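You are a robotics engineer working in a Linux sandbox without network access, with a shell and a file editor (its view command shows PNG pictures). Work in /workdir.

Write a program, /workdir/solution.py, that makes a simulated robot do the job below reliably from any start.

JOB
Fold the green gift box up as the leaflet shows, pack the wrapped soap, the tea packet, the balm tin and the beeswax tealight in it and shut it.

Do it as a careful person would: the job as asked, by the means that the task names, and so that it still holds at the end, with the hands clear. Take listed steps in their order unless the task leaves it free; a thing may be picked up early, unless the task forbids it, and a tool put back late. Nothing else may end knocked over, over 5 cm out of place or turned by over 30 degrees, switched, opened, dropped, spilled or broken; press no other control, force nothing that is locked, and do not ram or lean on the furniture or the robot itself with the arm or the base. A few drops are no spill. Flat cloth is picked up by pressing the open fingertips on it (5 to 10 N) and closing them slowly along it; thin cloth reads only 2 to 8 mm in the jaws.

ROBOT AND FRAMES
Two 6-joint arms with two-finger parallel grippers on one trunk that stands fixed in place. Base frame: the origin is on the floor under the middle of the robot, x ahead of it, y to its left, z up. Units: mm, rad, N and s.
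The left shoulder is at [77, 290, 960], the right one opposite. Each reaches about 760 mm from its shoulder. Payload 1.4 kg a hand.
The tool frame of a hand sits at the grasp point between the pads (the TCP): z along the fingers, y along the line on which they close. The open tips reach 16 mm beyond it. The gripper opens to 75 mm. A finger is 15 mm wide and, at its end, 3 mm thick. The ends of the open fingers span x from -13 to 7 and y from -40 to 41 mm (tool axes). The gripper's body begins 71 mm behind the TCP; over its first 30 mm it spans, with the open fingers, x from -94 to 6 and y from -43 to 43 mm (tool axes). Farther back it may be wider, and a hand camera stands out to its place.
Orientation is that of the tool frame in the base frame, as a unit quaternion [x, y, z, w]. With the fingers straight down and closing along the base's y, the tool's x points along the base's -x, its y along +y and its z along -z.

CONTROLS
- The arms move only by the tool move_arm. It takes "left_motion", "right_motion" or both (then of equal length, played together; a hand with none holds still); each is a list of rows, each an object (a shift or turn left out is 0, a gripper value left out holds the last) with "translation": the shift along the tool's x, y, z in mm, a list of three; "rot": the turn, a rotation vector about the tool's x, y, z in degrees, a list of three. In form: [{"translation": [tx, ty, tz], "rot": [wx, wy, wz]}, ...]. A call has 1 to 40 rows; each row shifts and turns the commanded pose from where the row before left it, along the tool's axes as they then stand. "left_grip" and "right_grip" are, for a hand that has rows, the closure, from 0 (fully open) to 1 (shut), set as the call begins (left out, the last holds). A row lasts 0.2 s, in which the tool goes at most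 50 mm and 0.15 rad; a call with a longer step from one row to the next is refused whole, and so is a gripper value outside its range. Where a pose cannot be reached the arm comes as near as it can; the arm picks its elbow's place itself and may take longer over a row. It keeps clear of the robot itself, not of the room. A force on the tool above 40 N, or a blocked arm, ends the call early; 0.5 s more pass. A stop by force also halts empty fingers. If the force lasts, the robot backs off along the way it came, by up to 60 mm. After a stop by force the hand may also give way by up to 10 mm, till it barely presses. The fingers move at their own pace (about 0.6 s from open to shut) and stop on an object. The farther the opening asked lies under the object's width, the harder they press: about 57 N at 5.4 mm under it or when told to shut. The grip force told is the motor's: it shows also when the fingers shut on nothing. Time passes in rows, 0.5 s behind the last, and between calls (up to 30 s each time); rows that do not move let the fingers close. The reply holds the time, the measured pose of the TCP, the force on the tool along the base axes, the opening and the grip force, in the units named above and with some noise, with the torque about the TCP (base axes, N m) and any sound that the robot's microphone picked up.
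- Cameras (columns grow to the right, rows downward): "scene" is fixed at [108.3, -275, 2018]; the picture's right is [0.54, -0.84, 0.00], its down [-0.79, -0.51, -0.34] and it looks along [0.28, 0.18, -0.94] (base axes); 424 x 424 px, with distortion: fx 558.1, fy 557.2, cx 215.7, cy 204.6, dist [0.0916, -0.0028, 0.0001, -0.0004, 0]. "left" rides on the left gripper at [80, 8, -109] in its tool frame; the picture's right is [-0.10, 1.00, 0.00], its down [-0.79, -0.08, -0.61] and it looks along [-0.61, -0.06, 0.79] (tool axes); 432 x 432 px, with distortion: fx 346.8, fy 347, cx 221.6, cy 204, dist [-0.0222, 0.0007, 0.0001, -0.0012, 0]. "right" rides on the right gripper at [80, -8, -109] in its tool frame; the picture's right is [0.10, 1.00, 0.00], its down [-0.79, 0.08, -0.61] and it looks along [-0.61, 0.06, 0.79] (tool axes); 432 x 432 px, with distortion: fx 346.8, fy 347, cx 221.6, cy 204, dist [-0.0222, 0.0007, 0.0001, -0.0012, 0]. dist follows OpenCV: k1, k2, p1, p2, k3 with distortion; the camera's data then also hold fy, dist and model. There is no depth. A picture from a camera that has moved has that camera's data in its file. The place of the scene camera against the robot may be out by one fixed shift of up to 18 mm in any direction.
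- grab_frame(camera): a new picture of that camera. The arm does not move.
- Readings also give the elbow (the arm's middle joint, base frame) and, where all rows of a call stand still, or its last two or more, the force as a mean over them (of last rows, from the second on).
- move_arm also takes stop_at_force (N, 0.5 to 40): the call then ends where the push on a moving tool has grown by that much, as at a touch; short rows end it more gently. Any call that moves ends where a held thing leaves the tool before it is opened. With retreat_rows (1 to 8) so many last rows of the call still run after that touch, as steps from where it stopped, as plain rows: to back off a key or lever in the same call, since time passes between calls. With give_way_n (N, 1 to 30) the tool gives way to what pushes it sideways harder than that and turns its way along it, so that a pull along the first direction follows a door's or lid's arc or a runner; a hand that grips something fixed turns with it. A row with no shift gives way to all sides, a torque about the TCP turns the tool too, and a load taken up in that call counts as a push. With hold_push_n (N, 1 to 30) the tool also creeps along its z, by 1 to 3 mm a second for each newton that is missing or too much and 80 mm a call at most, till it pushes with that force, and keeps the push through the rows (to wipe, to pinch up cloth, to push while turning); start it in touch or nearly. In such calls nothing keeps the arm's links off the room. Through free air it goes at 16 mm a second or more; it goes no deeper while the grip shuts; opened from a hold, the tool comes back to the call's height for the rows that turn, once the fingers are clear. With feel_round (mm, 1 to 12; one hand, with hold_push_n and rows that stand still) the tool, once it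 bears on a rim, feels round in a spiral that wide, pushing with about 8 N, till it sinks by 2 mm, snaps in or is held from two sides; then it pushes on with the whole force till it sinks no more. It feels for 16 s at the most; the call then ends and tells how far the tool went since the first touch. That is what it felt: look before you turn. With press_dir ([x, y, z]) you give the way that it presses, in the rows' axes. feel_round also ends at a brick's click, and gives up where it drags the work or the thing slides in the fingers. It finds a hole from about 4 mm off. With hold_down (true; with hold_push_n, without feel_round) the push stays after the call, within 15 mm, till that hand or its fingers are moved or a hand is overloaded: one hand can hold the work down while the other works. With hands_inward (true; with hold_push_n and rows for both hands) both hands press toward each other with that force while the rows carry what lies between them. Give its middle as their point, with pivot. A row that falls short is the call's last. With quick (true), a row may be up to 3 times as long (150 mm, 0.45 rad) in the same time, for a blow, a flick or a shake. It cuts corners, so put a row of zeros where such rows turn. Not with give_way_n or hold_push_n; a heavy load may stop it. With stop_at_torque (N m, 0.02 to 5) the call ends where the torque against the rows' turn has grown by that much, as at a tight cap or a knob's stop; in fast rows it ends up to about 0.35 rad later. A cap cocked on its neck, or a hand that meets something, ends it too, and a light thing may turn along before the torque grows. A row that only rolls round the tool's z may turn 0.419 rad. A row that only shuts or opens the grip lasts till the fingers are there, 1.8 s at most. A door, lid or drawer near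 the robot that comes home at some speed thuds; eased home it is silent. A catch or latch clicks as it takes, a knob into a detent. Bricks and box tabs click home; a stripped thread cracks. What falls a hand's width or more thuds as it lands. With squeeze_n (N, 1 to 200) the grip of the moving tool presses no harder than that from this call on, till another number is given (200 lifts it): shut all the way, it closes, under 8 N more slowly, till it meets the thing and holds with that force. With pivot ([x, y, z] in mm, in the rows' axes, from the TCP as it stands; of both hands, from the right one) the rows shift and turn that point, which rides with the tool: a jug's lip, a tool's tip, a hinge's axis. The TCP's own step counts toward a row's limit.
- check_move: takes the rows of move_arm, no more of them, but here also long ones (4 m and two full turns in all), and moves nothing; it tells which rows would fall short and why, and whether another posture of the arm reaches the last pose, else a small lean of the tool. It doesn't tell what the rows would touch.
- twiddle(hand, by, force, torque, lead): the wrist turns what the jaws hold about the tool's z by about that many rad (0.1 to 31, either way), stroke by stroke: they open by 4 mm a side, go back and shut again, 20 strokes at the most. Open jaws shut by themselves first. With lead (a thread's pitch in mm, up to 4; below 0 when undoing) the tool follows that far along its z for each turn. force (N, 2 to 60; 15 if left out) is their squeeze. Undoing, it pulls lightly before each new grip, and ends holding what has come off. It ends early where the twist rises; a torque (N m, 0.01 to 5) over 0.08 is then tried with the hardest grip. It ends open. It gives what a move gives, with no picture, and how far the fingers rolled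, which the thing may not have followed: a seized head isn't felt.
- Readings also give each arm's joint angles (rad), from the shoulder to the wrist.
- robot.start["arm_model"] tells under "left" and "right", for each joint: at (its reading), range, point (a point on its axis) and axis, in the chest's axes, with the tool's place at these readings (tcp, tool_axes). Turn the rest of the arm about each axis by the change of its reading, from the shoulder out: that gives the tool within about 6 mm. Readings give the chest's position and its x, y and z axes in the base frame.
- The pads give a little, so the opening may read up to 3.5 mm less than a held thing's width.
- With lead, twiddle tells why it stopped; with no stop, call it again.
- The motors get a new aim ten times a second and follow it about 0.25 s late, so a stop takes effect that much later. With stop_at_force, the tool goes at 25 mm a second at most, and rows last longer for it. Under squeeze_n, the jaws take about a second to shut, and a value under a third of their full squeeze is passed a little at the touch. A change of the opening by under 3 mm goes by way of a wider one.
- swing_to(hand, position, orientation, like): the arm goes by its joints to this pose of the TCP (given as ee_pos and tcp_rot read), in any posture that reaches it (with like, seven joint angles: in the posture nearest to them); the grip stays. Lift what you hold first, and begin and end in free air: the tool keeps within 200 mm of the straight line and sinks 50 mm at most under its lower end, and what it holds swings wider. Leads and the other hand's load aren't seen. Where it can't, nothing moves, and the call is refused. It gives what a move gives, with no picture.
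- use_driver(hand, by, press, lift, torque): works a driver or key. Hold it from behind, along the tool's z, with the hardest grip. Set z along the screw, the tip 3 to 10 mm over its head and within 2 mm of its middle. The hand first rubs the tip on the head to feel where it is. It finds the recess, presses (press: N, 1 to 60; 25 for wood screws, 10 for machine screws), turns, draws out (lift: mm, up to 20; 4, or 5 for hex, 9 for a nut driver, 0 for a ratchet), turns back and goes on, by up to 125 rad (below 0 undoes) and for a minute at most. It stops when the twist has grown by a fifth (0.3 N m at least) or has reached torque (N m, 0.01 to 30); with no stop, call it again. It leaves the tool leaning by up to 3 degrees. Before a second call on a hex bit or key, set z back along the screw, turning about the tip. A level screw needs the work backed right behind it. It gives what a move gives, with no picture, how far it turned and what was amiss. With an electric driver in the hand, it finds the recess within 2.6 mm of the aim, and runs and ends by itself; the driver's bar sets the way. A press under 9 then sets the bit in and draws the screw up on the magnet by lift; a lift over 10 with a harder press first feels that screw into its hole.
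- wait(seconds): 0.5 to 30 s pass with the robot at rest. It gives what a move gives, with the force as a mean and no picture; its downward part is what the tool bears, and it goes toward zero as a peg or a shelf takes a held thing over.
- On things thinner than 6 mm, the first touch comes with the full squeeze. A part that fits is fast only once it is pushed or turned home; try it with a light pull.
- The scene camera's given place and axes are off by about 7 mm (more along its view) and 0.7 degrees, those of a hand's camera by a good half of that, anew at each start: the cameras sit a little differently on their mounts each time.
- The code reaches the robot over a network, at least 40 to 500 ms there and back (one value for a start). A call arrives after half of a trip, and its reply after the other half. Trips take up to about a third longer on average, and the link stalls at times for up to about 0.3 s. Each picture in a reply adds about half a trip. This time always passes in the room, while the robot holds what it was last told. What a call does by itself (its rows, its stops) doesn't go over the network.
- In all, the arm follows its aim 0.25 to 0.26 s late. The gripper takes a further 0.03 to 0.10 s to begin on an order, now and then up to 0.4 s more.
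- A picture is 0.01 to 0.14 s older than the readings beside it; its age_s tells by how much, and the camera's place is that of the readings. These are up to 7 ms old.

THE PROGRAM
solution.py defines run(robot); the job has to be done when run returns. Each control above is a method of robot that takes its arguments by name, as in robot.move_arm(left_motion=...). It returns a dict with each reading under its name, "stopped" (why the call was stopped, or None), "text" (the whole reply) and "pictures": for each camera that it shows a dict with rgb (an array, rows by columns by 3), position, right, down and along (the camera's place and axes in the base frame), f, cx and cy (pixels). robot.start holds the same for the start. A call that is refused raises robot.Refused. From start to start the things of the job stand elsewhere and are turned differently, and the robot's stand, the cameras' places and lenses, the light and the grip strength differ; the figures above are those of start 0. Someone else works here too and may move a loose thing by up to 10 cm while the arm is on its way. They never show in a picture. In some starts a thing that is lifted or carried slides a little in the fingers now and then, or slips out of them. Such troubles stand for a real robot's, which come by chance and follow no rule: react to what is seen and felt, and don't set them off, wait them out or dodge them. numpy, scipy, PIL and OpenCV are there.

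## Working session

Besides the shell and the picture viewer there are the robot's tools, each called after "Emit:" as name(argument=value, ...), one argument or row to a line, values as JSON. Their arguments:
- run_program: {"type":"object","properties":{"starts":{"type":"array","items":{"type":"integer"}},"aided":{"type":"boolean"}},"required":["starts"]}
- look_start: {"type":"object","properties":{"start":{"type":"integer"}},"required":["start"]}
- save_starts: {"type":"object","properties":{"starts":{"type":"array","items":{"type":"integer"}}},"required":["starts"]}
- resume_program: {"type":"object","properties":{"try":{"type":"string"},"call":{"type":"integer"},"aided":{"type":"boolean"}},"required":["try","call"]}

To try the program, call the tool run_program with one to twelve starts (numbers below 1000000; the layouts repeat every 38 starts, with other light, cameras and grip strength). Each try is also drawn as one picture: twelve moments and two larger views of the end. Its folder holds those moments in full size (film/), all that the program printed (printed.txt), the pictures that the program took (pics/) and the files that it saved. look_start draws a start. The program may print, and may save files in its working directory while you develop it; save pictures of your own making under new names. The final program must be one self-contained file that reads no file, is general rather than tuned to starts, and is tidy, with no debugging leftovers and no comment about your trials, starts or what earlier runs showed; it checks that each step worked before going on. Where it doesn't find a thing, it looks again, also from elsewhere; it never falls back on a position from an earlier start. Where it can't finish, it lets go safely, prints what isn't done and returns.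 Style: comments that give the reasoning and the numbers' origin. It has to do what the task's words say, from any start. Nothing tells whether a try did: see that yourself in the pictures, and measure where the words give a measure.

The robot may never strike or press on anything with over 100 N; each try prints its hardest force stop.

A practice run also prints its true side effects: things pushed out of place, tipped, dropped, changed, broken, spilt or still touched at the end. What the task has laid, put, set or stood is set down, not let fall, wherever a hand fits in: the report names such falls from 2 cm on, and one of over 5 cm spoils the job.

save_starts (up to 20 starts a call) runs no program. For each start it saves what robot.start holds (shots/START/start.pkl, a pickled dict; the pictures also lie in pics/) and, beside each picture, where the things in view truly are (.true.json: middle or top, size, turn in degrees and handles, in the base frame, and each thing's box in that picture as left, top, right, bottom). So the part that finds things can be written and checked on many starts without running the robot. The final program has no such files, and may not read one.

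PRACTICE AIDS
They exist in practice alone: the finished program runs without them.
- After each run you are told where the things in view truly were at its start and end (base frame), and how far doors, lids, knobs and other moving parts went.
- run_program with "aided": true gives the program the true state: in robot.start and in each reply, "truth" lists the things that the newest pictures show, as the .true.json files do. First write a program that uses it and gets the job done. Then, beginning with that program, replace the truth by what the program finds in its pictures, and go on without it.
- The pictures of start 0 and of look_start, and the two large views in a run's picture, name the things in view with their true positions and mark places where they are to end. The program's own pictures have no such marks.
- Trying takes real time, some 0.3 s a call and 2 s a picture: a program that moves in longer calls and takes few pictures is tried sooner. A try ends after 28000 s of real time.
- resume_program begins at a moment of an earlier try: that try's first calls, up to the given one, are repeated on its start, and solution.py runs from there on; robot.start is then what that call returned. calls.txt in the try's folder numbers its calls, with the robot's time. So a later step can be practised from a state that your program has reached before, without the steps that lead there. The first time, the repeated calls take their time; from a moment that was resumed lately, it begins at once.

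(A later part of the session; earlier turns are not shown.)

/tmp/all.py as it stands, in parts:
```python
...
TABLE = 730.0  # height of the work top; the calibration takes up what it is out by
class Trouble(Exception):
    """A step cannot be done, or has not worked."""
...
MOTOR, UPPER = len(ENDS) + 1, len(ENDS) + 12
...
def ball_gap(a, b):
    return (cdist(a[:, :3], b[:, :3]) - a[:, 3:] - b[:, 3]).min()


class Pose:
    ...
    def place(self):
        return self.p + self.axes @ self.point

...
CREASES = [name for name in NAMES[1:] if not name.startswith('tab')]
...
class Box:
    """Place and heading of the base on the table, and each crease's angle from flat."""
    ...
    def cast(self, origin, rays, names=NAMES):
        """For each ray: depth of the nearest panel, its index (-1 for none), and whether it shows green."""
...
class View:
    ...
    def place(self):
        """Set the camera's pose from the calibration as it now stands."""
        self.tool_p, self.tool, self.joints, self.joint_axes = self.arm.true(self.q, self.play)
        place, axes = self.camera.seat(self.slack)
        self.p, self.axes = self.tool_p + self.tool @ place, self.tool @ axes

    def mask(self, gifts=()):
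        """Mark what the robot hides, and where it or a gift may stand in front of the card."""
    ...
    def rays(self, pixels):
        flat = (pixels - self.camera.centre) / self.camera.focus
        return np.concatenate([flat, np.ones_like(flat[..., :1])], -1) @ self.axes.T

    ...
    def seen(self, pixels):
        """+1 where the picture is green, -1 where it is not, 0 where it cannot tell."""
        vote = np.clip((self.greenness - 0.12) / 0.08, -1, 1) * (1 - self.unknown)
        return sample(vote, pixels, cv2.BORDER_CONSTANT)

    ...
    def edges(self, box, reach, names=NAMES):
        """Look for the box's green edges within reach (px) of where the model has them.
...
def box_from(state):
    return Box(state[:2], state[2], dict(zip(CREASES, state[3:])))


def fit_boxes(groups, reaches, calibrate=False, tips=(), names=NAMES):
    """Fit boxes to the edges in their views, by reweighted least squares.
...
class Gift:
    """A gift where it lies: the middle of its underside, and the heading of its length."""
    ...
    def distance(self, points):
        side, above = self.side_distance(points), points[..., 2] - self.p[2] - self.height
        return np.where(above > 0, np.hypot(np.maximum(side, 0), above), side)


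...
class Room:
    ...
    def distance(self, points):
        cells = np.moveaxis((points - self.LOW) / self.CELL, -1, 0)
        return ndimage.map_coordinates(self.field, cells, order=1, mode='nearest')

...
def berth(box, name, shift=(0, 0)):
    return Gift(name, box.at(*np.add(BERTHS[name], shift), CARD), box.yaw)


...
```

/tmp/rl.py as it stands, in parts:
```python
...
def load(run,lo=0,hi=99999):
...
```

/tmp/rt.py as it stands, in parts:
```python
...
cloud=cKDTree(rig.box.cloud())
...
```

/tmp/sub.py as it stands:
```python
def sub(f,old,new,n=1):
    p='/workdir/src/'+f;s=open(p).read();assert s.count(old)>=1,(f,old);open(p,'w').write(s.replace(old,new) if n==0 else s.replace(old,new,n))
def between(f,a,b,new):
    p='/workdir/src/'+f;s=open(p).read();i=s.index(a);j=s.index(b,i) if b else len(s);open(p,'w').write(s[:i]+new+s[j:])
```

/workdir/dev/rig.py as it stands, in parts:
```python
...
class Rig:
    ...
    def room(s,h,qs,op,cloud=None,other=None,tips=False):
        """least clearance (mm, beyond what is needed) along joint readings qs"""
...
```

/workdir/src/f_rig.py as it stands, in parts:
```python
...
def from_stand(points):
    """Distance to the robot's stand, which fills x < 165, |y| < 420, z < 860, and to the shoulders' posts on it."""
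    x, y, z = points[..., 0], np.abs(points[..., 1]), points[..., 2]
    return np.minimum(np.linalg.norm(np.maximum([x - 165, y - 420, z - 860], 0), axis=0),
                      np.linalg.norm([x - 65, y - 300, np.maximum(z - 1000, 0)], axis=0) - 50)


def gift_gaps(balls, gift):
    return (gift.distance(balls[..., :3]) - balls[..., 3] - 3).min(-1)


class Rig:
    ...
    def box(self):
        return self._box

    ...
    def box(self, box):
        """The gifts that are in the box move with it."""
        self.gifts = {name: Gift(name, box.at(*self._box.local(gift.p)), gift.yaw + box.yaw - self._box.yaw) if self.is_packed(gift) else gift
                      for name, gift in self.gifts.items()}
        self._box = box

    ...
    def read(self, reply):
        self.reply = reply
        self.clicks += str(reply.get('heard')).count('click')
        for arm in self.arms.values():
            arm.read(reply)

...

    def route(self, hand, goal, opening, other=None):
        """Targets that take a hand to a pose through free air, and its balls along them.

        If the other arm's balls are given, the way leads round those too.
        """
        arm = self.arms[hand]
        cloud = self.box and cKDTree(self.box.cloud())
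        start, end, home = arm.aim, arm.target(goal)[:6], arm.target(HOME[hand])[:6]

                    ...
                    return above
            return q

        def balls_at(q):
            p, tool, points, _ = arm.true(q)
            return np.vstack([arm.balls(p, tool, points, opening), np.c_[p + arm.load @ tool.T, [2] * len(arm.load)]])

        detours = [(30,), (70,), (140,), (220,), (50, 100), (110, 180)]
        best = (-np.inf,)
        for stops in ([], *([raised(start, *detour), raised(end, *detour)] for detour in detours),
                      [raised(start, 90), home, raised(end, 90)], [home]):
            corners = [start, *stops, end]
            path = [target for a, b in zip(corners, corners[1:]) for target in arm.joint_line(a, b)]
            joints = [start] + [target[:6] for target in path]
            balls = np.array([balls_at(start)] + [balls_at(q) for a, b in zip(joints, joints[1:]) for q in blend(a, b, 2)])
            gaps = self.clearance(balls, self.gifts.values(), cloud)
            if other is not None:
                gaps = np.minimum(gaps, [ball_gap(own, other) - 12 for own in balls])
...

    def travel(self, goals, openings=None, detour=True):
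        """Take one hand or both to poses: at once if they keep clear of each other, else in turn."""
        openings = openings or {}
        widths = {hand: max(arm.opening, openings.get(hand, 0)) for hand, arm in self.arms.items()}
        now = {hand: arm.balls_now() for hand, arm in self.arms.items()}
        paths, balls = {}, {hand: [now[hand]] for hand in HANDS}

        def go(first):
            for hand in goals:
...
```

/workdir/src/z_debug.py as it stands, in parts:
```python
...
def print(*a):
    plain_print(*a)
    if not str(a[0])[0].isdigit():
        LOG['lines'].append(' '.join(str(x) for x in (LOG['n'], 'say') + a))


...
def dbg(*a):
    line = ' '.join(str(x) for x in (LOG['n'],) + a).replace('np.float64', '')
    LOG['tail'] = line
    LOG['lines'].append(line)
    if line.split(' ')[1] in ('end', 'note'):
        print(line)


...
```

```bash
cd /workdir; cat src/c_box.py; cat /tmp/rt.py /tmp/rl.py /tmp/st.py /tmp/sub.py /tmp/dryall.sh
```

```text
# ---------------------------------------------------------------- the box

CARD = 3.0  # thickness of the board


def mirrored(outline):
    return [(-x, y) for x, y in outline[::-1]]


def both_halves(half):
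    return half + mirrored(half)


# The flat blank, measured in calibrated pictures: x across, y from the middle
# of the base toward the lid. Each panel has its parent, a point of its crease,
# the way out from that crease, and its outline.
PANELS = {
    'base': (None, None, None, both_halves([(86.4, -69), (86.4, 69)])),
    'front': ('base', (0, -69), (0, -1), both_halves([(88.4, -119), (88.4, -69)])),
    'top': ('front', (0, -119), (0, -1), both_halves([(84.4, -124.8), (84.4, -119)])),
    'inner': ('top', (0, -124.8), (0, -1), both_halves([(81.4, -173.3), (84.4, -124.8)])),
    'back': ('base', (0, 69), (0, 1), both_halves([(87.2, 69), (87.2, 118)])),
    'lid': ('back', (0, 118), (0, 1), both_halves([(83.5, 118), (83.5, 246)])),
    'flap': ('lid', (0, 246), (0, 1), both_halves([(78.3, 246), (66.3, 287.6)])),
}
HALF_PANELS = {
    'side': ('base', (86.4, 0), (1, 0), [(86.4, -66.3), (136.3, -66.3), (136.3, 66.3), (86.4, 66.3)]),
    'front ear': ('side', (86.4, -66.3), (0, -1),
                  [(90.8, -126.3), (124.6, -126.3), (134.4, -106), (134.4, -66.3), (90.8, -66.3)]),
    'back ear': ('side', (86.4, 66.3), (0, 1),
                 [(90.6, 66.3), (134.5, 66.3), (134.5, 101.8), (124.6, 122), (90.6, 122)]),
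    'wing': ('lid', (82, 195), (1, 0),
             [(82, 123.9), (92, 126.6), (102, 133.7), (110, 144), (118, 157.3), (124, 169.8), (124, 223.8), (82, 240.7)]),
    'tab': ('inner', (48, -173.3), (0, -1), [(32, -176), (64, -176), (65.5, -173.3), (30.5, -173.3)]),
}
for _name, (_parent, _point, _out, _outline) in HALF_PANELS.items():
    for _mark, _sign in (('+', 1), ('-', -1)):
        PANELS[_name + _mark] = (_parent + _mark * (_parent in HALF_PANELS), (_point[0] * _sign, _point[1]),
                                 (_out[0] * _sign, _out[1]), _outline if _sign > 0 else mirrored(_outline))
NAMES = list(PANELS)
CREASES = [name for name in NAMES[1:] if not name.startswith('tab')]
SLOT = (29.5, 66.5, -65, -60.4)  # |x| and y of the two slots in the base


def family(name):
    """A panel and all that hang on it."""
    return [name] + [kin for child in NAMES if PANELS[child][0] == name for kin in family(child)]


class Plate:
    """A panel as a convex solid, with points along its rim and over its face."""

    def __init__(self, name):
        outline = PANELS[name][3]
        corners = np.c_[outline, np.zeros(len(outline))]
        sides = np.roll(corners, -1, 0) - corners
        outward = unit(np.cross(sides, EZ))
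        self.corners = corners
        self.normals = np.vstack([EZ, -EZ, outward])
        self.offsets = np.r_[CARD, 0, (outward * corners).sum(1)]
        # Faces and creases are green; cut edges show the brown core.
        creases = [PANELS[kin][1:3] for kin in CREASES if name in (kin, PANELS[kin][0])]
        self.green = np.array([True, True] + [any(abs((point - corner) @ way) < 2 and abs(way @ out) > 0.999 for point, out in creases)
                                              for corner, way in zip(corners[:, :2], outward[:, :2])])
        counts = (np.linalg.norm(sides, axis=1) // 5).astype(int)
        self.rim = np.vstack([c + s * (np.arange(n)[:, None] + 0.5) / max(n, 1) for c, s, n in zip(corners, sides, counts)])
        self.rim_way = np.repeat(unit(sides), counts, 0)
        low, high = corners.min(0), corners.max(0)
        grid = np.array(list(product(np.arange(low[0], high[0], 16), np.arange(low[1], high[1], 16), [0])))
        grid = grid[(grid @ outward.T < self.offsets[2:] - 4).all(1)]
        self.cloud = np.vstack([corners, self.rim[::2], grid]) + EZ * CARD / 2

    def hit(self, origin, rays):
        """Where rays (in the blank's frame) first meet the plate, and whether it is green there."""
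        speed = self.normals @ rays.T
        with np.errstate(divide='ignore', invalid='ignore'):
            depth = (self.offsets - self.normals @ origin)[:, None].astype(np.float32) / speed
        entries = np.where(speed < 0, depth, 0)
        enter, leave = entries.max(0), np.where(speed > 0, depth, np.inf).min(0)
        return np.where((enter < leave) & (enter > 0), enter, np.inf), entries[self.green].max(0) >= enter


PLATES = {name: Plate(name) for name in NAMES}


class Box:
    """Place and heading of the base on the table, and each crease's angle from flat."""

    def __init__(self, place, yaw, angles=None):
        self.p, self.yaw, self.axes = np.array([*place, TABLE][:3], float), yaw, spin(yaw)
        self.angles = {name: float((angles or {}).get(name, 0)) for name in NAMES}
        self.frames = {'base': (self.axes, self.p)}

    def bent(self, angles):
        return Box(self.p, self.yaw, {**self.angles, **angles})

    def bend(self, name):
        """A crease's angle; the two creases at the wall's top count as one."""
        return self.angles[name] + self.angles['inner'] * (name == 'top')

    def at(self, *local):
        return self.p + self.axes @ local

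    def local(self, points):
        return (points - self.p) @ self.axes

    def frame(self, name):
        """Axes and origin that take the flat blank's coordinates to the room, for one panel."""
        if name not in self.frames:
            parent, point, out, _ = PANELS[name]
            axes, origin = self.frame(parent)
            point = np.array([*point, CARD / 2])
            fold = turn(cross([*out, 0], EZ) * self.angles[name] * DEG)
            self.frames[name] = axes @ fold, origin + axes @ (point - fold @ point)
        return self.frames[name]

    def on(self, name, points):
        axes, origin = self.frame(name)
        return np.asarray(points, float) @ axes.T + origin

    def crease(self, name):
        """A point of the crease, the way out from it with the panel unfolded, and the axis of the fold."""
        parent, point, out, _ = PANELS[name]
        axes = self.frame(parent)[0]
        return self.on(parent, [*point, CARD / 2]), axes @ [*out, 0], axes @ cross([*out, 0], EZ)

    def cloud(self, without=()):
        return np.vstack([self.on(name, PLATES[name].cloud) for name in NAMES if name not in without])

    def cast(self, origin, rays, names=NAMES):
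        """For each ray: depth of the nearest panel, its index (-1 for none), and whether it shows green."""
        depth = np.full(len(rays), np.inf)
        index, green = np.full(len(rays), -1), np.zeros(len(rays), bool)
        for name in names:
            axes, shift = self.frame(name)
            start, ways = (origin - shift) @ axes, rays @ axes
            near, face = PLATES[name].hit(start, ways)
            first = np.nonzero(near < depth)[0]
            depth[first], index[first], green[first] = near[first], NAMES.index(name), face[first]
            if name == 'base':
                x, y, _ = (start + ways[first] * near[first, None]).T
                green[first] &= ~((np.abs(x) > SLOT[0]) & (np.abs(x) < SLOT[1]) & (y > SLOT[2]) & (y < SLOT[3]))
        return depth, index, green

    def corners(self, names=NAMES):
        return np.vstack([self.on(name, PLATES[name].corners) for name in names])

    def rims(self, names):
        """Points on the rims of both faces of some panels, the rims' directions, and the panels' indices."""
        parts = [(self.on(name, plate.rim + EZ * z), plate.rim_way @ self.frame(name)[0].T, [k] * len(plate.rim))
                 for k, (name, plate) in enumerate(PLATES.items()) if name in names for z in (0, CARD)]
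        return [np.concatenate(part) for part in zip(*parts)]


# What follows once the inner wall's tabs are in their slots. Most of it is then hidden.
LOCKED = {'side+': 89, 'side-': 89, 'front ear+': 90, 'front ear-': 90, 'front': 89, 'top': 88, 'inner': 92}


def is_locked(box):
    return all(box.angles[name] == angle for name, angle in LOCKED.items())


def lid_slope(box):
    return 180 - box.angles['back'] - box.angles['lid']


def is_shut(box):
    """Only a flap that is tucked in keeps the lid from springing up again."""
    return box.angles['back'] > 80 and lid_slope(box) < 14


def hidden_creases(box):
    return ['flap'] if is_shut(box) else []

exec(open('/tmp/st.py').read())
run='066_start138';rig=at(run,580);L=pickle.load(open(f'/workdir/runs/{run}/log.pkl','rb'));M=dict(L['moves'])
rig.read(M[580])
for a in rig.arms.values(): a.forget_command()
a=rig.arms['left'];q0=a.q.copy();a.read(M[583]);goal=a.pose();a.read(M[580])
print(a.pose().p,goal.p,goal.axes[:,2])
path,balls=rig.route('left',goal,75)
cloud=cKDTree(rig.box.cloud())
print('all',rig.clearance(balls,rig.gifts.values(),cloud).round())
d=cloud.query(balls[...,:3])[0]-balls[...,3]
print('box',d.min(1).round(),d.argmin(1))
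# load views of a run: load('060_start1') -> L, list of views (with .n, .truth, .S)
exec(open('/tmp/lib.py').read())
def load(run,lo=0,hi=99999):
    L=pickle.load(open(f'/workdir/runs/{run}/log.pkl','rb'));M=dict(L['moves']);V=[]
    S0=L['states'][min(L['states'])]
    F=sorted((f for f in glob.glob(f'/workdir/runs/{run}/pics/*.json') if '/000_' not in f),key=lambda f:int(f.split('/')[-1].split('_')[0]))
    assert len(F)==len(L['snaps']),(len(F),len(L['snaps']))
    for s,f in zip(L['snaps'],F):
        if not lo<=s['n']<=hi: continue
        h=s['hand'];S=L['states'][max([k for k in L['states'] if k<=s['n']] or [min(L['states'])])]
        a=Arm(h,M[max(k for k in M if k<=s['n'])]);a.errors=S['errors'][h]
        c=Camera.__new__(Camera);vars(c).update(S['cams'][h],arm=a)
        f=[f]
        pic=json.load(open(f[0]));pic['rgb']=np.array(Image.open(f[0][:-4]+'png').convert('RGB'))
        v=View(c,pic,s['in_the_way']);v.play=s['play'];v.place();v.mask();v.n,v.truth,v.S,v.hand=s['n'],s['truth'],S,h;V.append(v)
    return L,V
# rig at a logged state: rig=at('064_start63',242)
import os;os.environ['OMP_NUM_THREADS']='1'
import sys,glob,pickle,time,json
from PIL import Image
for f in sorted(glob.glob('/workdir/src/[a-z]_*.py')): exec(compile(open(f).read(),f,'exec'))
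print=plain_print
def at(run,call=None):
    St=pickle.load(open(f'/workdir/runs/{run}/log.pkl','rb'))['states']
    d=pickle.load(open('/workdir/shots/19/start.pkl','rb'))
    class R: start=d
    return dbg_restore(R,St[max(k for k in St if k<=call) if call else min(St)])
def draw(rig,boxes=(),out='/tmp/m.png',pts=()):
    G=table_grid((150,-620),(850,620),2)
    D=rig.room.distance(G.reshape(-1,3)+EZ*8).reshape(G.shape[:2]);I=rig.room.inside(G)
    im=np.full(G.shape[:2]+(3,),230,np.uint8);im[I<0]=150;im[D<3]=(60,60,60)
    for b,c in zip((rig.box,*boxes),[(0,140,0),(0,0,255),(255,0,0),(255,0,255)]):
        for n,p in PLATES.items(): cv2.polylines(im,[((b.on(n,p.corners)[:,:2]-(150,-620))/2)[:,::-1].astype(np.int32)],True,c,1)
    for g in rig.gifts.values(): cv2.fillConvexPoly(im,cv2.convexHull(((g.corners()[:,:2]-(150,-620))/2)[:,::-1].astype(np.int32)),(255,120,0))
    for p in pts: cv2.circle(im,[int((p[1]+620)/2),int((p[0]-150)/2)],2,(255,0,0),-1)
    Image.fromarray(im[::-1,::-1]).save(out)
def sub(f,old,new,n=1):
    p='/workdir/src/'+f;s=open(p).read();assert s.count(old)>=1,(f,old);open(p,'w').write(s.replace(old,new) if n==0 else s.replace(old,new,n))
def between(f,a,b,new):
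    p='/workdir/src/'+f;s=open(p).read();i=s.index(a);j=s.index(b,i) if b else len(s);open(p,'w').write(s[:i]+new+s[j:])
#!/bin/bash
# dryall.sh run_start ...
printf '%s\n' "$@" | xargs -P 2 -I{} sh -c 'OUT=/tmp/dry_{}.txt python3 /tmp/dry.py {} > /tmp/dry_{}.out 2>&1'
for r in "$@"; do echo "== $r $(tail -1 /tmp/dry_$r.out)"; grep -A12 Traceback /tmp/dry_$r.out | tail -6; python3 /tmp/ds.py /tmp/dry_$r.txt; done
```

```bash
cd /workdir; grep -n "clearance(" src/*.py; cat src/z_debug.py | sed -n 1,170p; cat /tmp/dry.py
```

```text
src/f_rig.py:121:    def clearance(self, balls, gifts, cloud=None):
src/f_rig.py:163:            gaps = self.clearance(balls, self.gifts.values(), cloud)
src/g_look.py:23:    margin = np.minimum(rig.clearance(balls, rig.gifts.values(), rig.box and cKDTree(rig.box.cloud())) - 20, (slack - 0.1) * 120)
src/h_plan.py:56:        margins = np.minimum(margins[best], rig.clearance(balls, gifts).min(1))
src/j_shift.py:104:def box_clearance(rig, boxes):
src/j_shift.py:126:    least = min(20, box_clearance(rig, [box]))
src/j_shift.py:131:            and box_clearance(rig, [place]) >= 20 and box_clearance(rig, stages(box, place, 5)) >= least - 5]
src/j_shift.py:204:                 if shift_of(box, end) > 15 and box_clearance(rig, [end]) > min(10, box_clearance(rig, [box]))]
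src/k_carry.py:42:    margins = np.min([(slack - 0.08) * 120, apart, (gaps - balls[..., 3]).min(-1), rig.clearance(balls, others) + 4], 0)

# ---- debugging only
CHEAT = False
plain_print = print


def print(*a):
    plain_print(*a)
    if not str(a[0])[0].isdigit():
        LOG['lines'].append(' '.join(str(x) for x in (LOG['n'], 'say') + a))


TRUE = {'left side': 'side-', 'right side': 'side+', 'left front ear': 'front ear-', 'right front ear': 'front ear+', 'left back ear': 'back ear-', 'right back ear': 'back ear+',
        'front wall': 'front', 'wall top': 'top', 'inner wall': 'inner', 'back wall': 'back', 'lid': 'lid', 'lid flap': 'flap', 'left lid wing': 'wing-', 'right lid wing': 'wing+',
        'green gift box': 'box', 'wrapped soap': 'soap', 'beeswax tealight': 'tealight'}
LOG = dict(n=0, move=0, snaps=[], states={}, fits=[], truth={}, t0=time.process_time(), lines=[], moves=[])


def dbg(*a):
    line = ' '.join(str(x) for x in (LOG['n'],) + a).replace('np.float64', '')
    LOG['tail'] = line
    LOG['lines'].append(line)
    if line.split(' ')[1] in ('end', 'note'):
        print(line)


def truth_angles(names=None):
    T = LOG['truth']
    return ' '.join('%s %.0f' % (n, T[n]['now']) for n in (names or CREASES) if n in T and (names or abs(T[n]['now']) > 2))


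def dbg_at(rig, text, *names):
    dbg('  ' + text, '|', truth_angles(names))


def dbg_gift(rig, name, text, p):
    t = LOG['truth'].get(name)
    dbg('  %s %s' % (name, text), p, '|', t and (t['centre'], t['yaw'], t['tilt']))


def dbg_found(names, gifts, count):
    for name in names:
        t = LOG['truth'].get(name)
        gift = {g.name: g for g in gifts}.get(name)
        dbg('  gift', name, count, find_gifts.score.get(name), gift and gift.p, gift and round(gift.yaw), '|', t and (t['centre'], t['yaw']))


def dbg_traced(gift, seen):
    t = LOG['truth'].get(gift.name)
    dbg('  traced', gift.name, '%.2f' % trace_gift.score, gift.p, round(gift.yaw), seen and seen.p - gift.p, seen and round(seen.yaw), '|', t and (t['centre'], t['yaw']))


def dbg_box(rig, box, spread, share):
    T = LOG['truth']
    LOG['fits'].append(dict(n=LOG['n'], guess=box_state(rig.box), expected=dict(rig.expected), fit=box_state(box), share=share, truth=dict(T)))
    err = ''
    if 'box' in T:
        err = 'off %s %.0f ' % ((box.p - T['box']['centre'])[:2].round(), wrap(box.yaw - T['box']['yaw']))
        err += ' '.join('%s=%.0f' % (n, T[n]['now']) for n in CREASES if n in T and abs(T[n]['now'] - box.angles[n]) > 3)
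    shown = [n for n in CREASES if n in rig.expected or abs(box.angles[n] - rig.box.angles[n]) > 4]
    dbg('box %.2f' % share, box.p[:2].round(), '%.0f' % box.yaw, ' '.join('%s %.0f' % (n, box.angles[n]) for n in shown), '|', err)


def dbg_state(rig):
    return dict(n=LOG['move'], errors={h: a.errors.copy() for h, a in rig.arms.items()}, cams={h: {k: v for k, v in vars(c).items() if k != 'arm'} for h, c in rig.cameras.items()},
                room=(rig.room.near, rig.room.right, rig.room.heights.astype(np.int16)), box=rig.box and box_state(rig.box), gifts={n: (g.p, g.yaw) for n, g in rig.gifts.items()}, tried=dict(rig.tried))


def dbg_save(rig):
    LOG['states'][LOG['move']] = dbg_state(rig)
    dbg('  state', LOG['move'], 'cpu %.0f' % (time.process_time() - LOG['t0']))
    dbg_dump()


def dbg_dump():
    pickle.dump(LOG, open('log.pkl', 'wb'))
    open('lines.txt', 'w').write('\n'.join(LOG['lines']) + '\n')


def dbg_restore(robot, S):
    rig = Rig.__new__(Rig)
    rig.robot, rig.reply, rig.arms, rig.cameras = robot, robot.start, {h: Arm(h, robot.start) for h in HANDS}, {}
    for h in HANDS:
        rig.arms[h].errors = S['errors'][h]
        rig.cameras[h] = Camera.__new__(Camera)
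        vars(rig.cameras[h]).update(S['cams'][h], arm=rig.arms[h])
    rig.room = Room()
    rig.room.near, rig.room.right = S['room'][:2]
    rig.room.set_heights(S['room'][2].astype(float))
    rig._box, rig.gifts, rig.tried, rig.expected = box_from(S['box']), {n: Gift(n, *g) for n, g in S['gifts'].items()}, Counter(S['tried']), {}
    rig.clicks = 0
    return rig


class Spy:
    def __init__(self, robot):
        self.robot, self.start, self.Refused = robot, robot.start, robot.Refused

    def __getattr__(self, name):
        def call(**k):
            r = getattr(self.robot, name)(**k)
            LOG['n'] += 1
            if name != 'grab_frame':
                LOG['move'] = LOG['n']
                LOG['moves'].append((LOG['n'], {k: v for k, v in r.items() if k not in ('pictures', 'truth', 'text')}))
            LOG['truth'].update({TRUE.get(n, n): t for t in r.get('truth', []) for n in [t['name'].replace('green gift box ', '')]})
            for x in r['text'].split('\n'):
                if 'heard' in x or 'out of reach' in x:
                    dbg('  ' + x[:150])
            if r.get('stopped'):
                dbg('stopped', r['stopped'][:120])
            return r
        return call


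plain_snap, plain_run = Rig.snap, run


def spy_snap(rig, hand):
    view = plain_snap(rig, hand)
    LOG['snaps'].append(dict(n=LOG['n'], hand=hand, opening=view.opening, play=view.play, in_the_way=view.in_the_way, truth=dict(LOG['truth'])))
    return view


Rig.snap = spy_snap


def run(robot):
    robot = Spy(robot)
    try:
        if RESUME:
            import base64, zlib
            S = pickle.loads(zlib.decompress(base64.b64decode(RESUME)))
            LOG['n'] = LOG['move'] = S['n']
            rig = dbg_restore(robot, S)
            rig.recover_commands(HANDS)
            try:
                do_job(rig)
                print('done')
            except GiveUp as e:
                print('Not done', e)
                rig.let_go()
            rig.travel(HOME)
        else:
            plain_run(robot)
    except StopHere:
        pass
    finally:
        dbg('end', truth_angles(), 'cpu %.0f' % (time.process_time() - LOG['t0']))
        dbg_dump()


class StopHere(Exception):
    pass


plain_advance = advance


def advance(rig):
    LOG['steps'] = LOG.get('steps', 0) + 1
    LOG['same'] = LOG.get('same', 0) + 1 if LOG.get('tried') == dict(rig.tried) else 0
    LOG['tried'] = dict(rig.tried)
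    if LOG['steps'] > MAX_STEPS or LOG['same'] > 1 or rig.reply.get('t', 0) > 2500 and not RESUME:
        dbg_save(rig)
        raise StopHere
    return plain_advance(rig)
# dry run with a perfect robot and perfect sight.  usage: dry.py run[:call] | start N (get_bearings only)
import os;os.environ['OMP_NUM_THREADS']='1'
import sys,glob,pickle,time,json
os.chdir('/tmp')
exec(compile(open('/workdir/solution.py').read(),'solution.py','exec'))
arg=sys.argv[1]
d=pickle.load(open('/workdir/shots/19/start.pkl','rb'));d.update(truth=[],stopped=None,text='');RIG=[];PICS=d['pictures'];HELD={}
class Fake:
    start=d
    class Refused(Exception): pass
    def move_arm(s,**k):
        rig=RIG[0]
        for h in HANDS:
            if h+'_grip' in k:
                fr=sys._getframe(1);w=0
                while fr:
                    n=fr.f_code.co_qualname
                    if k.get('squeeze_n',200)<50 or k[h+'_grip']==1 and 'squeeze_n' in k: w=max(w,fr.f_locals['width']-1 if n=='carry_gift' else {'FoldEar.perform':2,'Tow.perform':8,'Lever.perform':30}.get(n,0))
                    fr=fr.f_back
                d[h+'_opening']=max(75*(1-k[h+'_grip']),w)
            if h+'_motion' in k:
                p,R=forward(h,rig.arms[h].aim)[:2];d[h+'_ee_pos']=p.tolist();d[h+'_tcp_rot']=Rotation.from_matrix(R).as_quat().tolist()
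                assert 0<len(k[h+'_motion'])<=40
                for r in k[h+'_motion']: assert np.linalg.norm(r['translation'])<=50 and np.linalg.norm(r['rot'])*DEG<=0.15
        LOG['rows']=LOG.get('rows',0)+max(len(k.get(h+'_motion',[])) for h in HANDS)
        return d
    def grab_frame(s,camera):
        a=RIG[0].arms[camera];c=RIG[0].cameras[camera];ax=a.read_axes@c.given[1];LOG['pics']=LOG.get('pics',0)+1
        return dict(text='',pictures={camera:dict(PICS[camera],position=a.read_p+a.read_axes@c.given[0],right=ax[:,0],down=ax[:,1],along=ax[:,2])})
    def swing_to(s,**k): return d
i0=Rig.__init__;r0=dbg_restore
def init(s,r): i0(s,r);RIG.append(s)
Rig.__init__=init
def dbg_restore(robot,S): RIG.append(r0(robot,S));return RIG[0]
def dbg_dump(): open(os.environ.get('OUT','/tmp/lines.txt'),'w').write('\n'.join(LOG['lines']))
if arg!='start':
    import base64,zlib
    run_,_,call=arg.partition(':');St=pickle.load(open(f'/workdir/runs/{run_}/log.pkl','rb'))['states'];S=St[int(call) if call else min(St)]
    RESUME=base64.b64encode(zlib.compress(pickle.dumps(S)));MAX_STEPS=int(sys.argv[2]) if len(sys.argv)>2 else 99
    def measure_box(views,guess,unsure): return guess,np.zeros(20),0.9
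    def confirm_box(rig,hand): rig.snap(hand)
    def dbg_box(*a): pass
    def note_gift(rig,name,views,middle=None,reach=0): return rig.gifts[name]
    def confirm_gift(rig,hand,gift): trace_gift(rig.snap(hand),gift,rig.box);return gift
    def settle_together(*a): pass
    e0=Overfold.raise_edge
    Overfold.raise_edge=lambda *a:e0(*a) or True
    s0=RollIn.squeeze
    RollIn.squeeze=lambda *a:s0(*a) or True
    MOST_TRIES=3;rest_angle=lambda a:0.62*(a-13)
else:
    def search_box(*a): return Box([396,-121],9),80000
    f0=fit_boxes
    def fit_boxes(g,reaches,*a,**k): f0(g,reaches[:1],*a,**k);[setattr(x,'errors',np.zeros(18)) for x in RIG[0].arms.values()];return [(g[0][0],None,.9)]
    def seek_gift(*a): pass
run(Fake());print('rows',LOG.get('rows'),'pics',LOG.get('pics'))
```

```bash
cd /workdir; cat > /tmp/e1.py <<'EOF'
exec(open('/tmp/sub.py').read())
between('f_rig.py','    def clearance(self, balls, gifts, cloud=None):','    def route(self','''    def clearances(self, balls, gifts, cloud=None):
        """Room to spare (mm) between an arm and each kind of thing, for one set of balls or an array of sets.

        The stand and the mapped things are given 12 mm. Table and box count only when the box's cloud is given.
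        """
        balls = np.delete(balls, np.s_[UPPER:UPPER + 5], -2)
        centres, radii = balls[..., :3], balls[..., 3]
        gaps = [np.minimum(from_stand(centres), self.room.distance(centres)) - 12]
        gaps[0][..., MOTOR] = np.minimum(gaps[0][..., MOTOR], centres[..., MOTOR, 2] - TABLE - 55)  # above the box's walls
        if cloud is not None:
            gaps += [centres[..., 2] - TABLE - 3, np.minimum(cloud.query(centres, distance_upper_bound=90)[0], 90) - 2]
        return [(gap - radii).min(-1) for gap in gaps] + [gift_gaps(balls, gift) for gift in gifts]

    def clearance(self, balls, gifts, cloud=None):
        return np.min(self.clearances(balls, gifts, cloud), 0)

''')
between('f_rig.py',"            gaps = self.clearance(balls, self.gifts.values(), cloud)\n","    def travel(self",'''            gaps = np.array(self.clearances(balls, self.gifts.values(), cloud)
                            + [[ball_gap(own, other) - 12 for own in balls]] * (other is not None) if other is not None
                            else self.clearances(balls, self.gifts.values(), cloud))
''')
between('f_rig.py',"            gaps = np.array(self.clearances(balls, self.gifts.values(), cloud)\n","    def travel(self",'''            gaps = self.clearances(balls, self.gifts.values(), cloud)
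            gaps = np.array(gaps if other is None else gaps + [[ball_gap(own, other) - 12 for own in balls]])
            # A tight start or end excuses only the thing that is near there, and only close to that end.
            away = [np.linalg.norm(balls[..., :3] - balls[k, :, :3], axis=-1).max(1) for k in (0, -1)]
            wanted = np.minimum(np.minimum(gaps[:, :1] + 0.15 * away[0], gaps[:, -1:] + 0.15 * away[1]), 18) - 2
            lack = np.maximum(wanted - gaps, 0).max(1).sum()
            if lack < best[0] - 2 or not lack:
                best = lack, gaps, path, balls[::2]
            if not lack:
                break
        gaps = best[1]
        dbg_route(hand, best[0], gaps, stops)  #DBG
        if (gaps.min(1) < np.minimum(np.minimum(gaps[:, 0], gaps[:, -1] * (other is None)), 0) - 6).any():
            raise Trouble('no free way for the %s hand' % hand)
        return best[2:]

''')
sub('f_rig.py',"        best = (-np.inf,)\n        for stops in","        best = (np.inf,)\n        for stops in")
sub('z_debug.py',"def dbg_state(rig):","""def dbg_route(hand, lack, gaps, stops):
    if lack > 6:
        dbg('  route', hand, 'lacks %.0f' % lack, gaps[:, 0].round(), gaps.min(1).round(), gaps[:, -1].round())


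def dbg_state(rig):""")
EOF
python3 /tmp/e1.py; sed -n 118,182p src/f_rig.py; python3 /tmp/rt.py
```

```text
        view.mask(self.gifts.values())
        return view

    def clearances(self, balls, gifts, cloud=None):
        """Room to spare (mm) between an arm and each kind of thing, for one set of balls or an array of sets.

        The stand and the mapped things are given 12 mm. Table and box count only when the box's cloud is given.
        """
        balls = np.delete(balls, np.s_[UPPER:UPPER + 5], -2)
        centres, radii = balls[..., :3], balls[..., 3]
        gaps = [np.minimum(from_stand(centres), self.room.distance(centres)) - 12]
        gaps[0][..., MOTOR] = np.minimum(gaps[0][..., MOTOR], centres[..., MOTOR, 2] - TABLE - 55)  # above the box's walls
        if cloud is not None:
            gaps += [centres[..., 2] - TABLE - 3, np.minimum(cloud.query(centres, distance_upper_bound=90)[0], 90) - 2]
        return [(gap - radii).min(-1) for gap in gaps] + [gift_gaps(balls, gift) for gift in gifts]

    def clearance(self, balls, gifts, cloud=None):
        return np.min(self.clearances(balls, gifts, cloud), 0)

    def route(self, hand, goal, opening, other=None):
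        """Targets that take a hand to a pose through free air, and its balls along them.

        If the other arm's balls are given, the way leads round those too.
        """
        arm = self.arms[hand]
        cloud = self.box and cKDTree(self.box.cloud())
        start, end, home = arm.aim, arm.target(goal)[:6], arm.target(HOME[hand])[:6]

        def raised(q, lift, drawn_in=0):
            p, tool = arm.true(q)[:2]
            for back in drawn_in + np.array([0, 30, 60, 100, -50]):
                above, slack = arm.solve(p + EZ * lift + unit((arm.origin - p) * [1, 1, 0]) * back, tool)[:2]
                if slack > 0.08:
                    return above
            return q

        def balls_at(q):
            p, tool, points, _ = arm.true(q)
            return np.vstack([arm.balls(p, tool, points, opening), np.c_[p + arm.load @ tool.T, [2] * len(arm.load)]])

        detours = [(30,), (70,), (140,), (220,), (50, 100), (110, 180)]
        best = (np.inf,)
        for stops in ([], *([raised(start, *detour), raised(end, *detour)] for detour in detours),
                      [raised(start, 90), home, raised(end, 90)], [home]):
            corners = [start, *stops, end]
            path = [target for a, b in zip(corners, corners[1:]) for target in arm.joint_line(a, b)]
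            joints = [start] + [target[:6] for target in path]
            balls = np.array([balls_at(start)] + [balls_at(q) for a, b in zip(joints, joints[1:]) for q in blend(a, b, 2)])
            gaps = self.clearances(balls, self.gifts.values(), cloud)
            gaps = np.array(gaps if other is None else gaps + [[ball_gap(own, other) - 12 for own in balls]])
            # A tight start or end excuses only the thing that is near there, and only close to that end.
            away = [np.linalg.norm(balls[..., :3] - balls[k, :, :3], axis=-1).max(1) for k in (0, -1)]
            wanted = np.minimum(np.minimum(gaps[:, :1] + 0.15 * away[0], gaps[:, -1:] + 0.15 * away[1]), 18) - 2
            lack = np.maximum(wanted - gaps, 0).max(1).sum()
            if lack < best[0] - 2 or not lack:
                best = lack, gaps, path, balls[::2]
            if not lack:
                break
        gaps = best[1]
        dbg_route(hand, best[0], gaps, stops)  #DBG
        if (gaps.min(1) < np.minimum(np.minimum(gaps[:, 0], gaps[:, -1] * (other is None)), 0) - 6).any():
            raise Trouble('no free way for the %s hand' % hand)
        return best[2:]

    def travel(self, goals, openings=None, detour=True):
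[263.7 -98.2 974. ] [578.  243.2 798.2] [ 0.4 -0.1 -0.9]
all [31. 31. 31. 31. 31. 31. 31. 31. 31. 31. 31. 31. 31. 31. 31. 31. 31. 31. 31. 31. 28. 25.  3. -6. -8. -9.]
box [124. 143. 159. 177. 182. 184. 158. 133. 110.  93.  80.  59.  48.  51.  70.  96. 123. 153. 184. 216. 226. 229. 224. 220. 219. 219.] [13 13 13 13 13 13 13 13 13 13 30 30 30 30 30 30 30 31 33 35 35 35 43 43 43 43]
```

```bash
cd /workdir; cat > /tmp/e1.py <<'EOF'
exec(open('/tmp/sub.py').read())
between('f_rig.py',"            lack = np.maximum(wanted - gaps, 0).max(1).sum()\n","    def travel(self",'''            lack = (np.maximum(wanted - gaps, 0).max(1) ** 2).sum()
            if lack < best[0] - 10 or not lack:
                best = lack, gaps, path, balls[::2]
            if not lack:
                break
        gaps = best[1]
        dbg_route(hand, best[0] ** 0.5, gaps, stops)  #DBG
        excused = np.minimum(gaps[:, 0], gaps[:, -1])
        if other is not None:
            excused[-1] = gaps[-1, 0]
        if (gaps.min(1) < np.minimum(excused, 0) - 6).any():
            raise Trouble('no free way for the %s hand' % hand)
        return best[2:]

''')
EOF
python3 /tmp/e1.py; python3 /tmp/rt.py
cat > /tmp/hv.py <<'EOF'
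exec(open('/tmp/rl.py').read())
import re
def agree(view,box):
    px=np.stack(np.meshgrid(np.arange(6,430,8),np.arange(6,430,8)),-1).reshape(-1,2).astype(float)
    depth,index,green=box.cast(view.p,view.rays(px))
    s=view.seen(px[None])[0]
    return (s[green]>0).sum(),(s[green]<0).sum(),(s[index<0]>0).sum(),(s[index<0]<0).sum()
for run in sys.argv[1:]:
    lines=open(f'/workdir/runs/{run}/lines.txt').read().split('\n')
    ns=[]
    for i,l in enumerate(lines):
        m=re.match(r'(\d+)   (.*) down ',l)
        if m:
            for l2 in lines[i+1:i+3]:
                m2=re.match(r'(\d+)   traced',l2)
                if m2: ns.append((int(m2[1]),m[2]))
    if not ns: continue
    L,V=load(run,ns[0][0],ns[-1][0])
    for n,name in ns:
        v=[v for v in V if v.n==n][0];S=v.S;box=box_from(S['box'])
        if box.angles['back']<33: continue
        gifts={k:Gift(k,*g) for k,g in S['gifts'].items()};gifts[name]=berth(box,name);v.mask(gifts.values())
        out=[]
        for sh in ((0,0),(20,0),(0,20),(0,-20),(40,40)):
            b=Box(box.p[:2]+sh,box.yaw,box.angles)
            (f,left,share),=fit_boxes([(b,np.r_[3,3,1,[2]*len(CREASES)],[v])],(14,8,5,4));v.slack=np.zeros(6);v.place()
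            a=agree(v,b)
            out.append('%.2f/%d %.0f (%.2f)'%(share,len(v.edges(f,4)[0]),np.linalg.norm(f.p-b.p),a[0]/(a[0]+a[1]+a[2]+1)))
        print(run,n,name[:4],' | '.join(out))
EOF
python3 /tmp/hv.py 066_start138 066_start76 066_start77 066_start81 066_start83 066_start84 066_start87 066_start89
```

```text
[263.7 -98.2 974. ] [578.  243.2 798.2] [ 0.4 -0.1 -0.9]
all [31. 31. 31. 31. 31. 31. 31. 31. 31. 31. 31. 31. 31. 31. 31. 31. 31. 31. 31. 31. 28. 25.  3. -6. -8. -9.]
box [124. 143. 159. 177. 182. 184. 158. 133. 110.  93.  80.  59.  48.  51.  70.  96. 123. 153. 184. 216. 226. 229. 224. 220. 219. 219.] [13 13 13 13 13 13 13 13 13 13 30 30 30 30 30 30 30 31 33 35 35 35 43 43 43 43]
066_start138 603 tea  0.00/0 0 (0.00) | 0.00/0 0 (0.00) | 0.00/0 0 (0.00) | 0.00/0 0 (0.00) | 0.00/0 0 (0.00)
066_start138 626 tea  0.01/82 0 (0.31) | 0.00/92 0 (0.33) | 0.01/85 1 (0.32) | 0.02/78 1 (0.31) | 0.00/116 0 (0.39)
066_start138 649 soap 0.00/0 0 (0.00) | 0.00/0 0 (0.00) | 0.00/0 0 (0.00) | 0.00/0 0 (0.00) | 0.00/0 0 (0.00)
066_start138 671 soap 0.00/62 0 (0.41) | 0.01/78 0 (0.49) | 0.00/88 1 (0.41) | 0.00/75 0 (0.41) | 0.00/80 1 (0.55)
066_start76 585 tea  0.78/71 3 (0.93) | 0.04/85 1 (0.85) | 0.01/61 0 (0.88) | 0.04/79 3 (0.89) | 0.00/88 0 (0.78)
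066_start76 611 soap 0.83/70 5 (0.92) | 0.00/89 0 (0.72) | 0.02/99 1 (0.69) | 0.04/57 2 (0.87) | 0.00/72 0 (0.44)
066_start76 638 balm 0.73/54 3 (0.95) | 0.06/69 1 (0.89) | 0.00/69 2 (0.85) | 0.05/55 4 (0.91) | 0.00/72 0 (0.59)
066_start76 659 teal 0.80/48 3 (0.97) | 0.00/39 4 (0.89) | 0.00/36 5 (0.87) | 0.14/59 5 (0.90) | 0.00/32 0 (0.66)
066_start77 641 tea  0.68/76 3 (0.93) | 0.04/98 0 (0.81) | 0.04/67 3 (0.89) | 0.03/85 1 (0.87) | 0.00/102 3 (0.78)
066_start77 668 soap 0.55/58 1 (0.99) | 0.00/92 2 (0.84) | 0.03/95 2 (0.86) | 0.04/66 2 (0.97) | 0.04/124 1 (0.46)
066_start77 691 balm 0.74/51 1 (0.99) | 0.09/68 3 (0.93) | 0.01/64 0 (0.91) | 0.00/51 4 (0.92) | 0.00/81 0 (0.74)
066_start77 718 teal 0.69/47 4 (0.96) | 0.13/36 5 (0.90) | 0.35/36 4 (0.93) | 0.00/56 0 (0.89) | 0.00/32 0 (0.69)
066_start81 536 tea  0.80/91 1 (0.96) | 0.19/102 1 (0.85) | 0.12/79 2 (0.89) | 0.10/73 1 (0.89) | 0.00/38 0 (0.68)
066_start81 560 soap 0.80/103 3 (0.93) | 0.12/122 2 (0.67) | 0.21/100 1 (0.75) | 0.31/125 1 (0.81) | 0.00/87 0 (0.29)
066_start81 585 balm 0.72/124 4 (0.94) | 0.14/97 3 (0.80) | 0.43/137 2 (0.89) | 0.54/102 2 (0.92) | 0.00/75 0 (0.65)
066_start81 609 teal 0.74/44 2 (0.96) | 0.29/46 1 (0.76) | 0.33/41 1 (0.87) | 0.31/51 1 (0.91) | 0.00/32 0 (0.58)
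066_start83 568 tea  0.70/88 1 (0.96) | 0.00/77 5 (0.84) | 0.00/69 0 (0.83) | 0.04/71 2 (0.79) | 0.02/33 1 (0.78)
066_start83 593 soap 0.82/122 3 (0.91) | 0.39/77 3 (0.66) | 0.18/76 2 (0.72) | 0.22/107 4 (0.68) | 0.23/59 1 (0.41)
066_start83 616 balm 0.64/49 2 (0.89) | 0.07/58 1 (0.85) | 0.00/56 5 (0.85) | 0.02/51 1 (0.87) | 0.00/72 0 (0.66)
066_start83 645 teal 0.70/36 3 (0.94) | 0.00/32 0 (0.84) | 0.00/33 0 (0.81) | 0.00/44 0 (0.88) | 0.00/31 1 (0.57)
066_start84 557 tea  0.71/92 3 (0.94) | 0.23/82 3 (0.82) | 0.11/83 0 (0.87) | 0.10/63 1 (0.88) | 0.00/33 0 (0.66)
066_start84 580 soap 0.67/39 0 (0.96) | 0.33/44 0 (0.82) | 0.27/41 0 (0.90) | 0.25/46 2 (0.91) | 0.00/24 0 (0.51)
066_start84 605 balm 0.74/54 2 (0.94) | 0.13/62 4 (0.90) | 0.26/64 3 (0.88) | 0.28/50 3 (0.91) | 0.02/89 1 (0.80)
066_start84 630 teal 0.65/42 5 (0.89) | 0.44/40 5 (0.83) | 0.30/34 4 (0.82) | 0.32/76 5 (0.86) | 0.00/38 0 (0.69)
066_start87 806 tea  0.70/55 2 (0.93) | 0.02/73 0 (0.88) | 0.31/50 1 (0.88) | 0.01/63 3 (0.88) | 0.00/88 0 (0.86)
066_start87 829 soap 0.67/35 2 (0.94) | 0.31/38 4 (0.86) | 0.00/47 0 (0.87) | 0.33/32 2 (0.88) | 0.00/80 1 (0.78)
066_start87 853 balm 0.74/124 3 (0.91) | 0.33/75 6 (0.85) | 0.10/132 1 (0.82) | 0.39/147 3 (0.88) | 0.00/34 0 (0.54)
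066_start87 877 teal 0.78/152 2 (0.88) | 0.00/142 1 (0.74) | 0.11/148 2 (0.72) | 0.38/187 4 (0.68) | 0.00/43 0 (0.55)
066_start89 736 tea  0.64/66 4 (0.95) | 0.00/78 0 (0.87) | 0.03/97 2 (0.87) | 0.06/52 1 (0.88) | 0.00/39 0 (0.79)
066_start89 763 soap 0.77/95 2 (0.91) | 0.30/97 6 (0.83) | 0.04/111 2 (0.76) | 0.25/94 2 (0.84) | 0.04/94 1 (0.45)
066_start89 788 balm 0.80/59 3 (0.94) | 0.00/73 2 (0.92) | 0.13/67 3 (0.91) | 0.20/60 3 (0.92) | 0.11/119 1 (0.78)
066_start89 815 teal 0.09/35 6 (0.94) | 0.00/35 4 (0.91) | 0.00/31 0 (0.87) | 0.49/68 4 (0.94) | 0.03/29 0 (0.77)
```

```bash
cd /workdir; grep -E "^(59[0-9]|60[0-9]|61[0-9]) " runs/066_start138/lines.txt | cut -c1-200; sed -n 1,60p /tmp/lib.py
```

```text
591   tea packet gripped 63.4 [581.6 236.  746.8] | ([572.0, 241.0, 740.0], 71.0, 2)
600   tea packet down 62.6 [506.2 159.  730.2] | ([500.0, 165.0, 740.0], 117.0, 1)
603   traced tea packet 1.27 [508. 160. 730.] 120 [0. 8. 0.] 114 | ([497.0, 169.0, 739.0], 115.0)
604   tea packet left [508. 168. 730.] | ([497.0, 169.0, 739.0], 115.0, 0)
604   state 604 cpu 82
604 pack tea packet 6
604 carry tea packet 6 right 0 [508. 168.] -> [ 389.1 -163.3] -16
606   traced tea packet 1.03 [508. 168. 730.] 114 [ 5. -5.  0.] 114 | ([497.0, 169.0, 739.0], 115.0)
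615   tea packet gripped 63.1 [514.2 163.4 747. ] | ([496.0, 168.0, 740.0], 117.0, 3)
import os;os.environ['OMP_NUM_THREADS']='1'
import sys,glob,json,pickle,time
from PIL import Image
for f in sorted(glob.glob('/workdir/src/[a-y]_*.py')): exec(compile(open(f).read(),f,'exec'))
np.set_printoptions(precision=2,suppress=True,linewidth=200)
def grid(ims,cols,out='/tmp/m.png'):
    h=max(i.shape[0] for i in ims);w=max(i.shape[1] for i in ims)
    W=np.zeros((h*((len(ims)+cols-1)//cols),w*cols,3),np.uint8)
    for k,i in enumerate(ims): W[(k//cols)*h:(k//cols)*h+i.shape[0],(k%cols)*w:(k%cols)*w+i.shape[1]]=i
    Image.fromarray(W).save(out)
def oldviews(run,start=None):
    L=pickle.load(open(f'/workdir/runs/{run}/log.pkl','rb'))
    st=dict(L[0]['r'],pictures=L[0]['pics']) if start is None else pickle.load(open(f'/workdir/shots/{start}/start.pkl','rb'))
    A={h:Arm(h,st) for h in HANDS};V=[];C={h:Camera(A[h],st['pictures'][h]) for h in HANDS}
    for l in L[1:]:
        if 'left_ee_pos' in l['r']:
            for h in HANDS: A[h].read(l['r']);A[h].command=l['qc'][h]
        h=l['tag'][5:]
        if h in HANDS: v=View(C[h],l['pics'][h],A[OTHER[h]].balls_now());v.n=l['n'];v.truth={t['name']:t for t in l['r'].get('truth',[])};V.append(v)
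    return A,V
def overlay(v,box,k=1):
    im=v.rgb.copy();im[v.unknown>0]=im[v.unknown>0]*.6+[0,0,90];im=cv2.resize(im.astype(np.uint8),None,fx=k,fy=k,interpolation=cv2.INTER_CUBIC)
    for n,p in PLATES.items():
        P=box.on(n,p.corners+EZ*CARD)
        if ((P-v.p)@v.axes[:,2]).min()>20: cv2.polylines(im,[(((v.project(P)+.5)*k-.5)*8).astype(np.int32)],True,(255,0,255),1,cv2.LINE_AA,3)
    return im[::-1,::-1]
```

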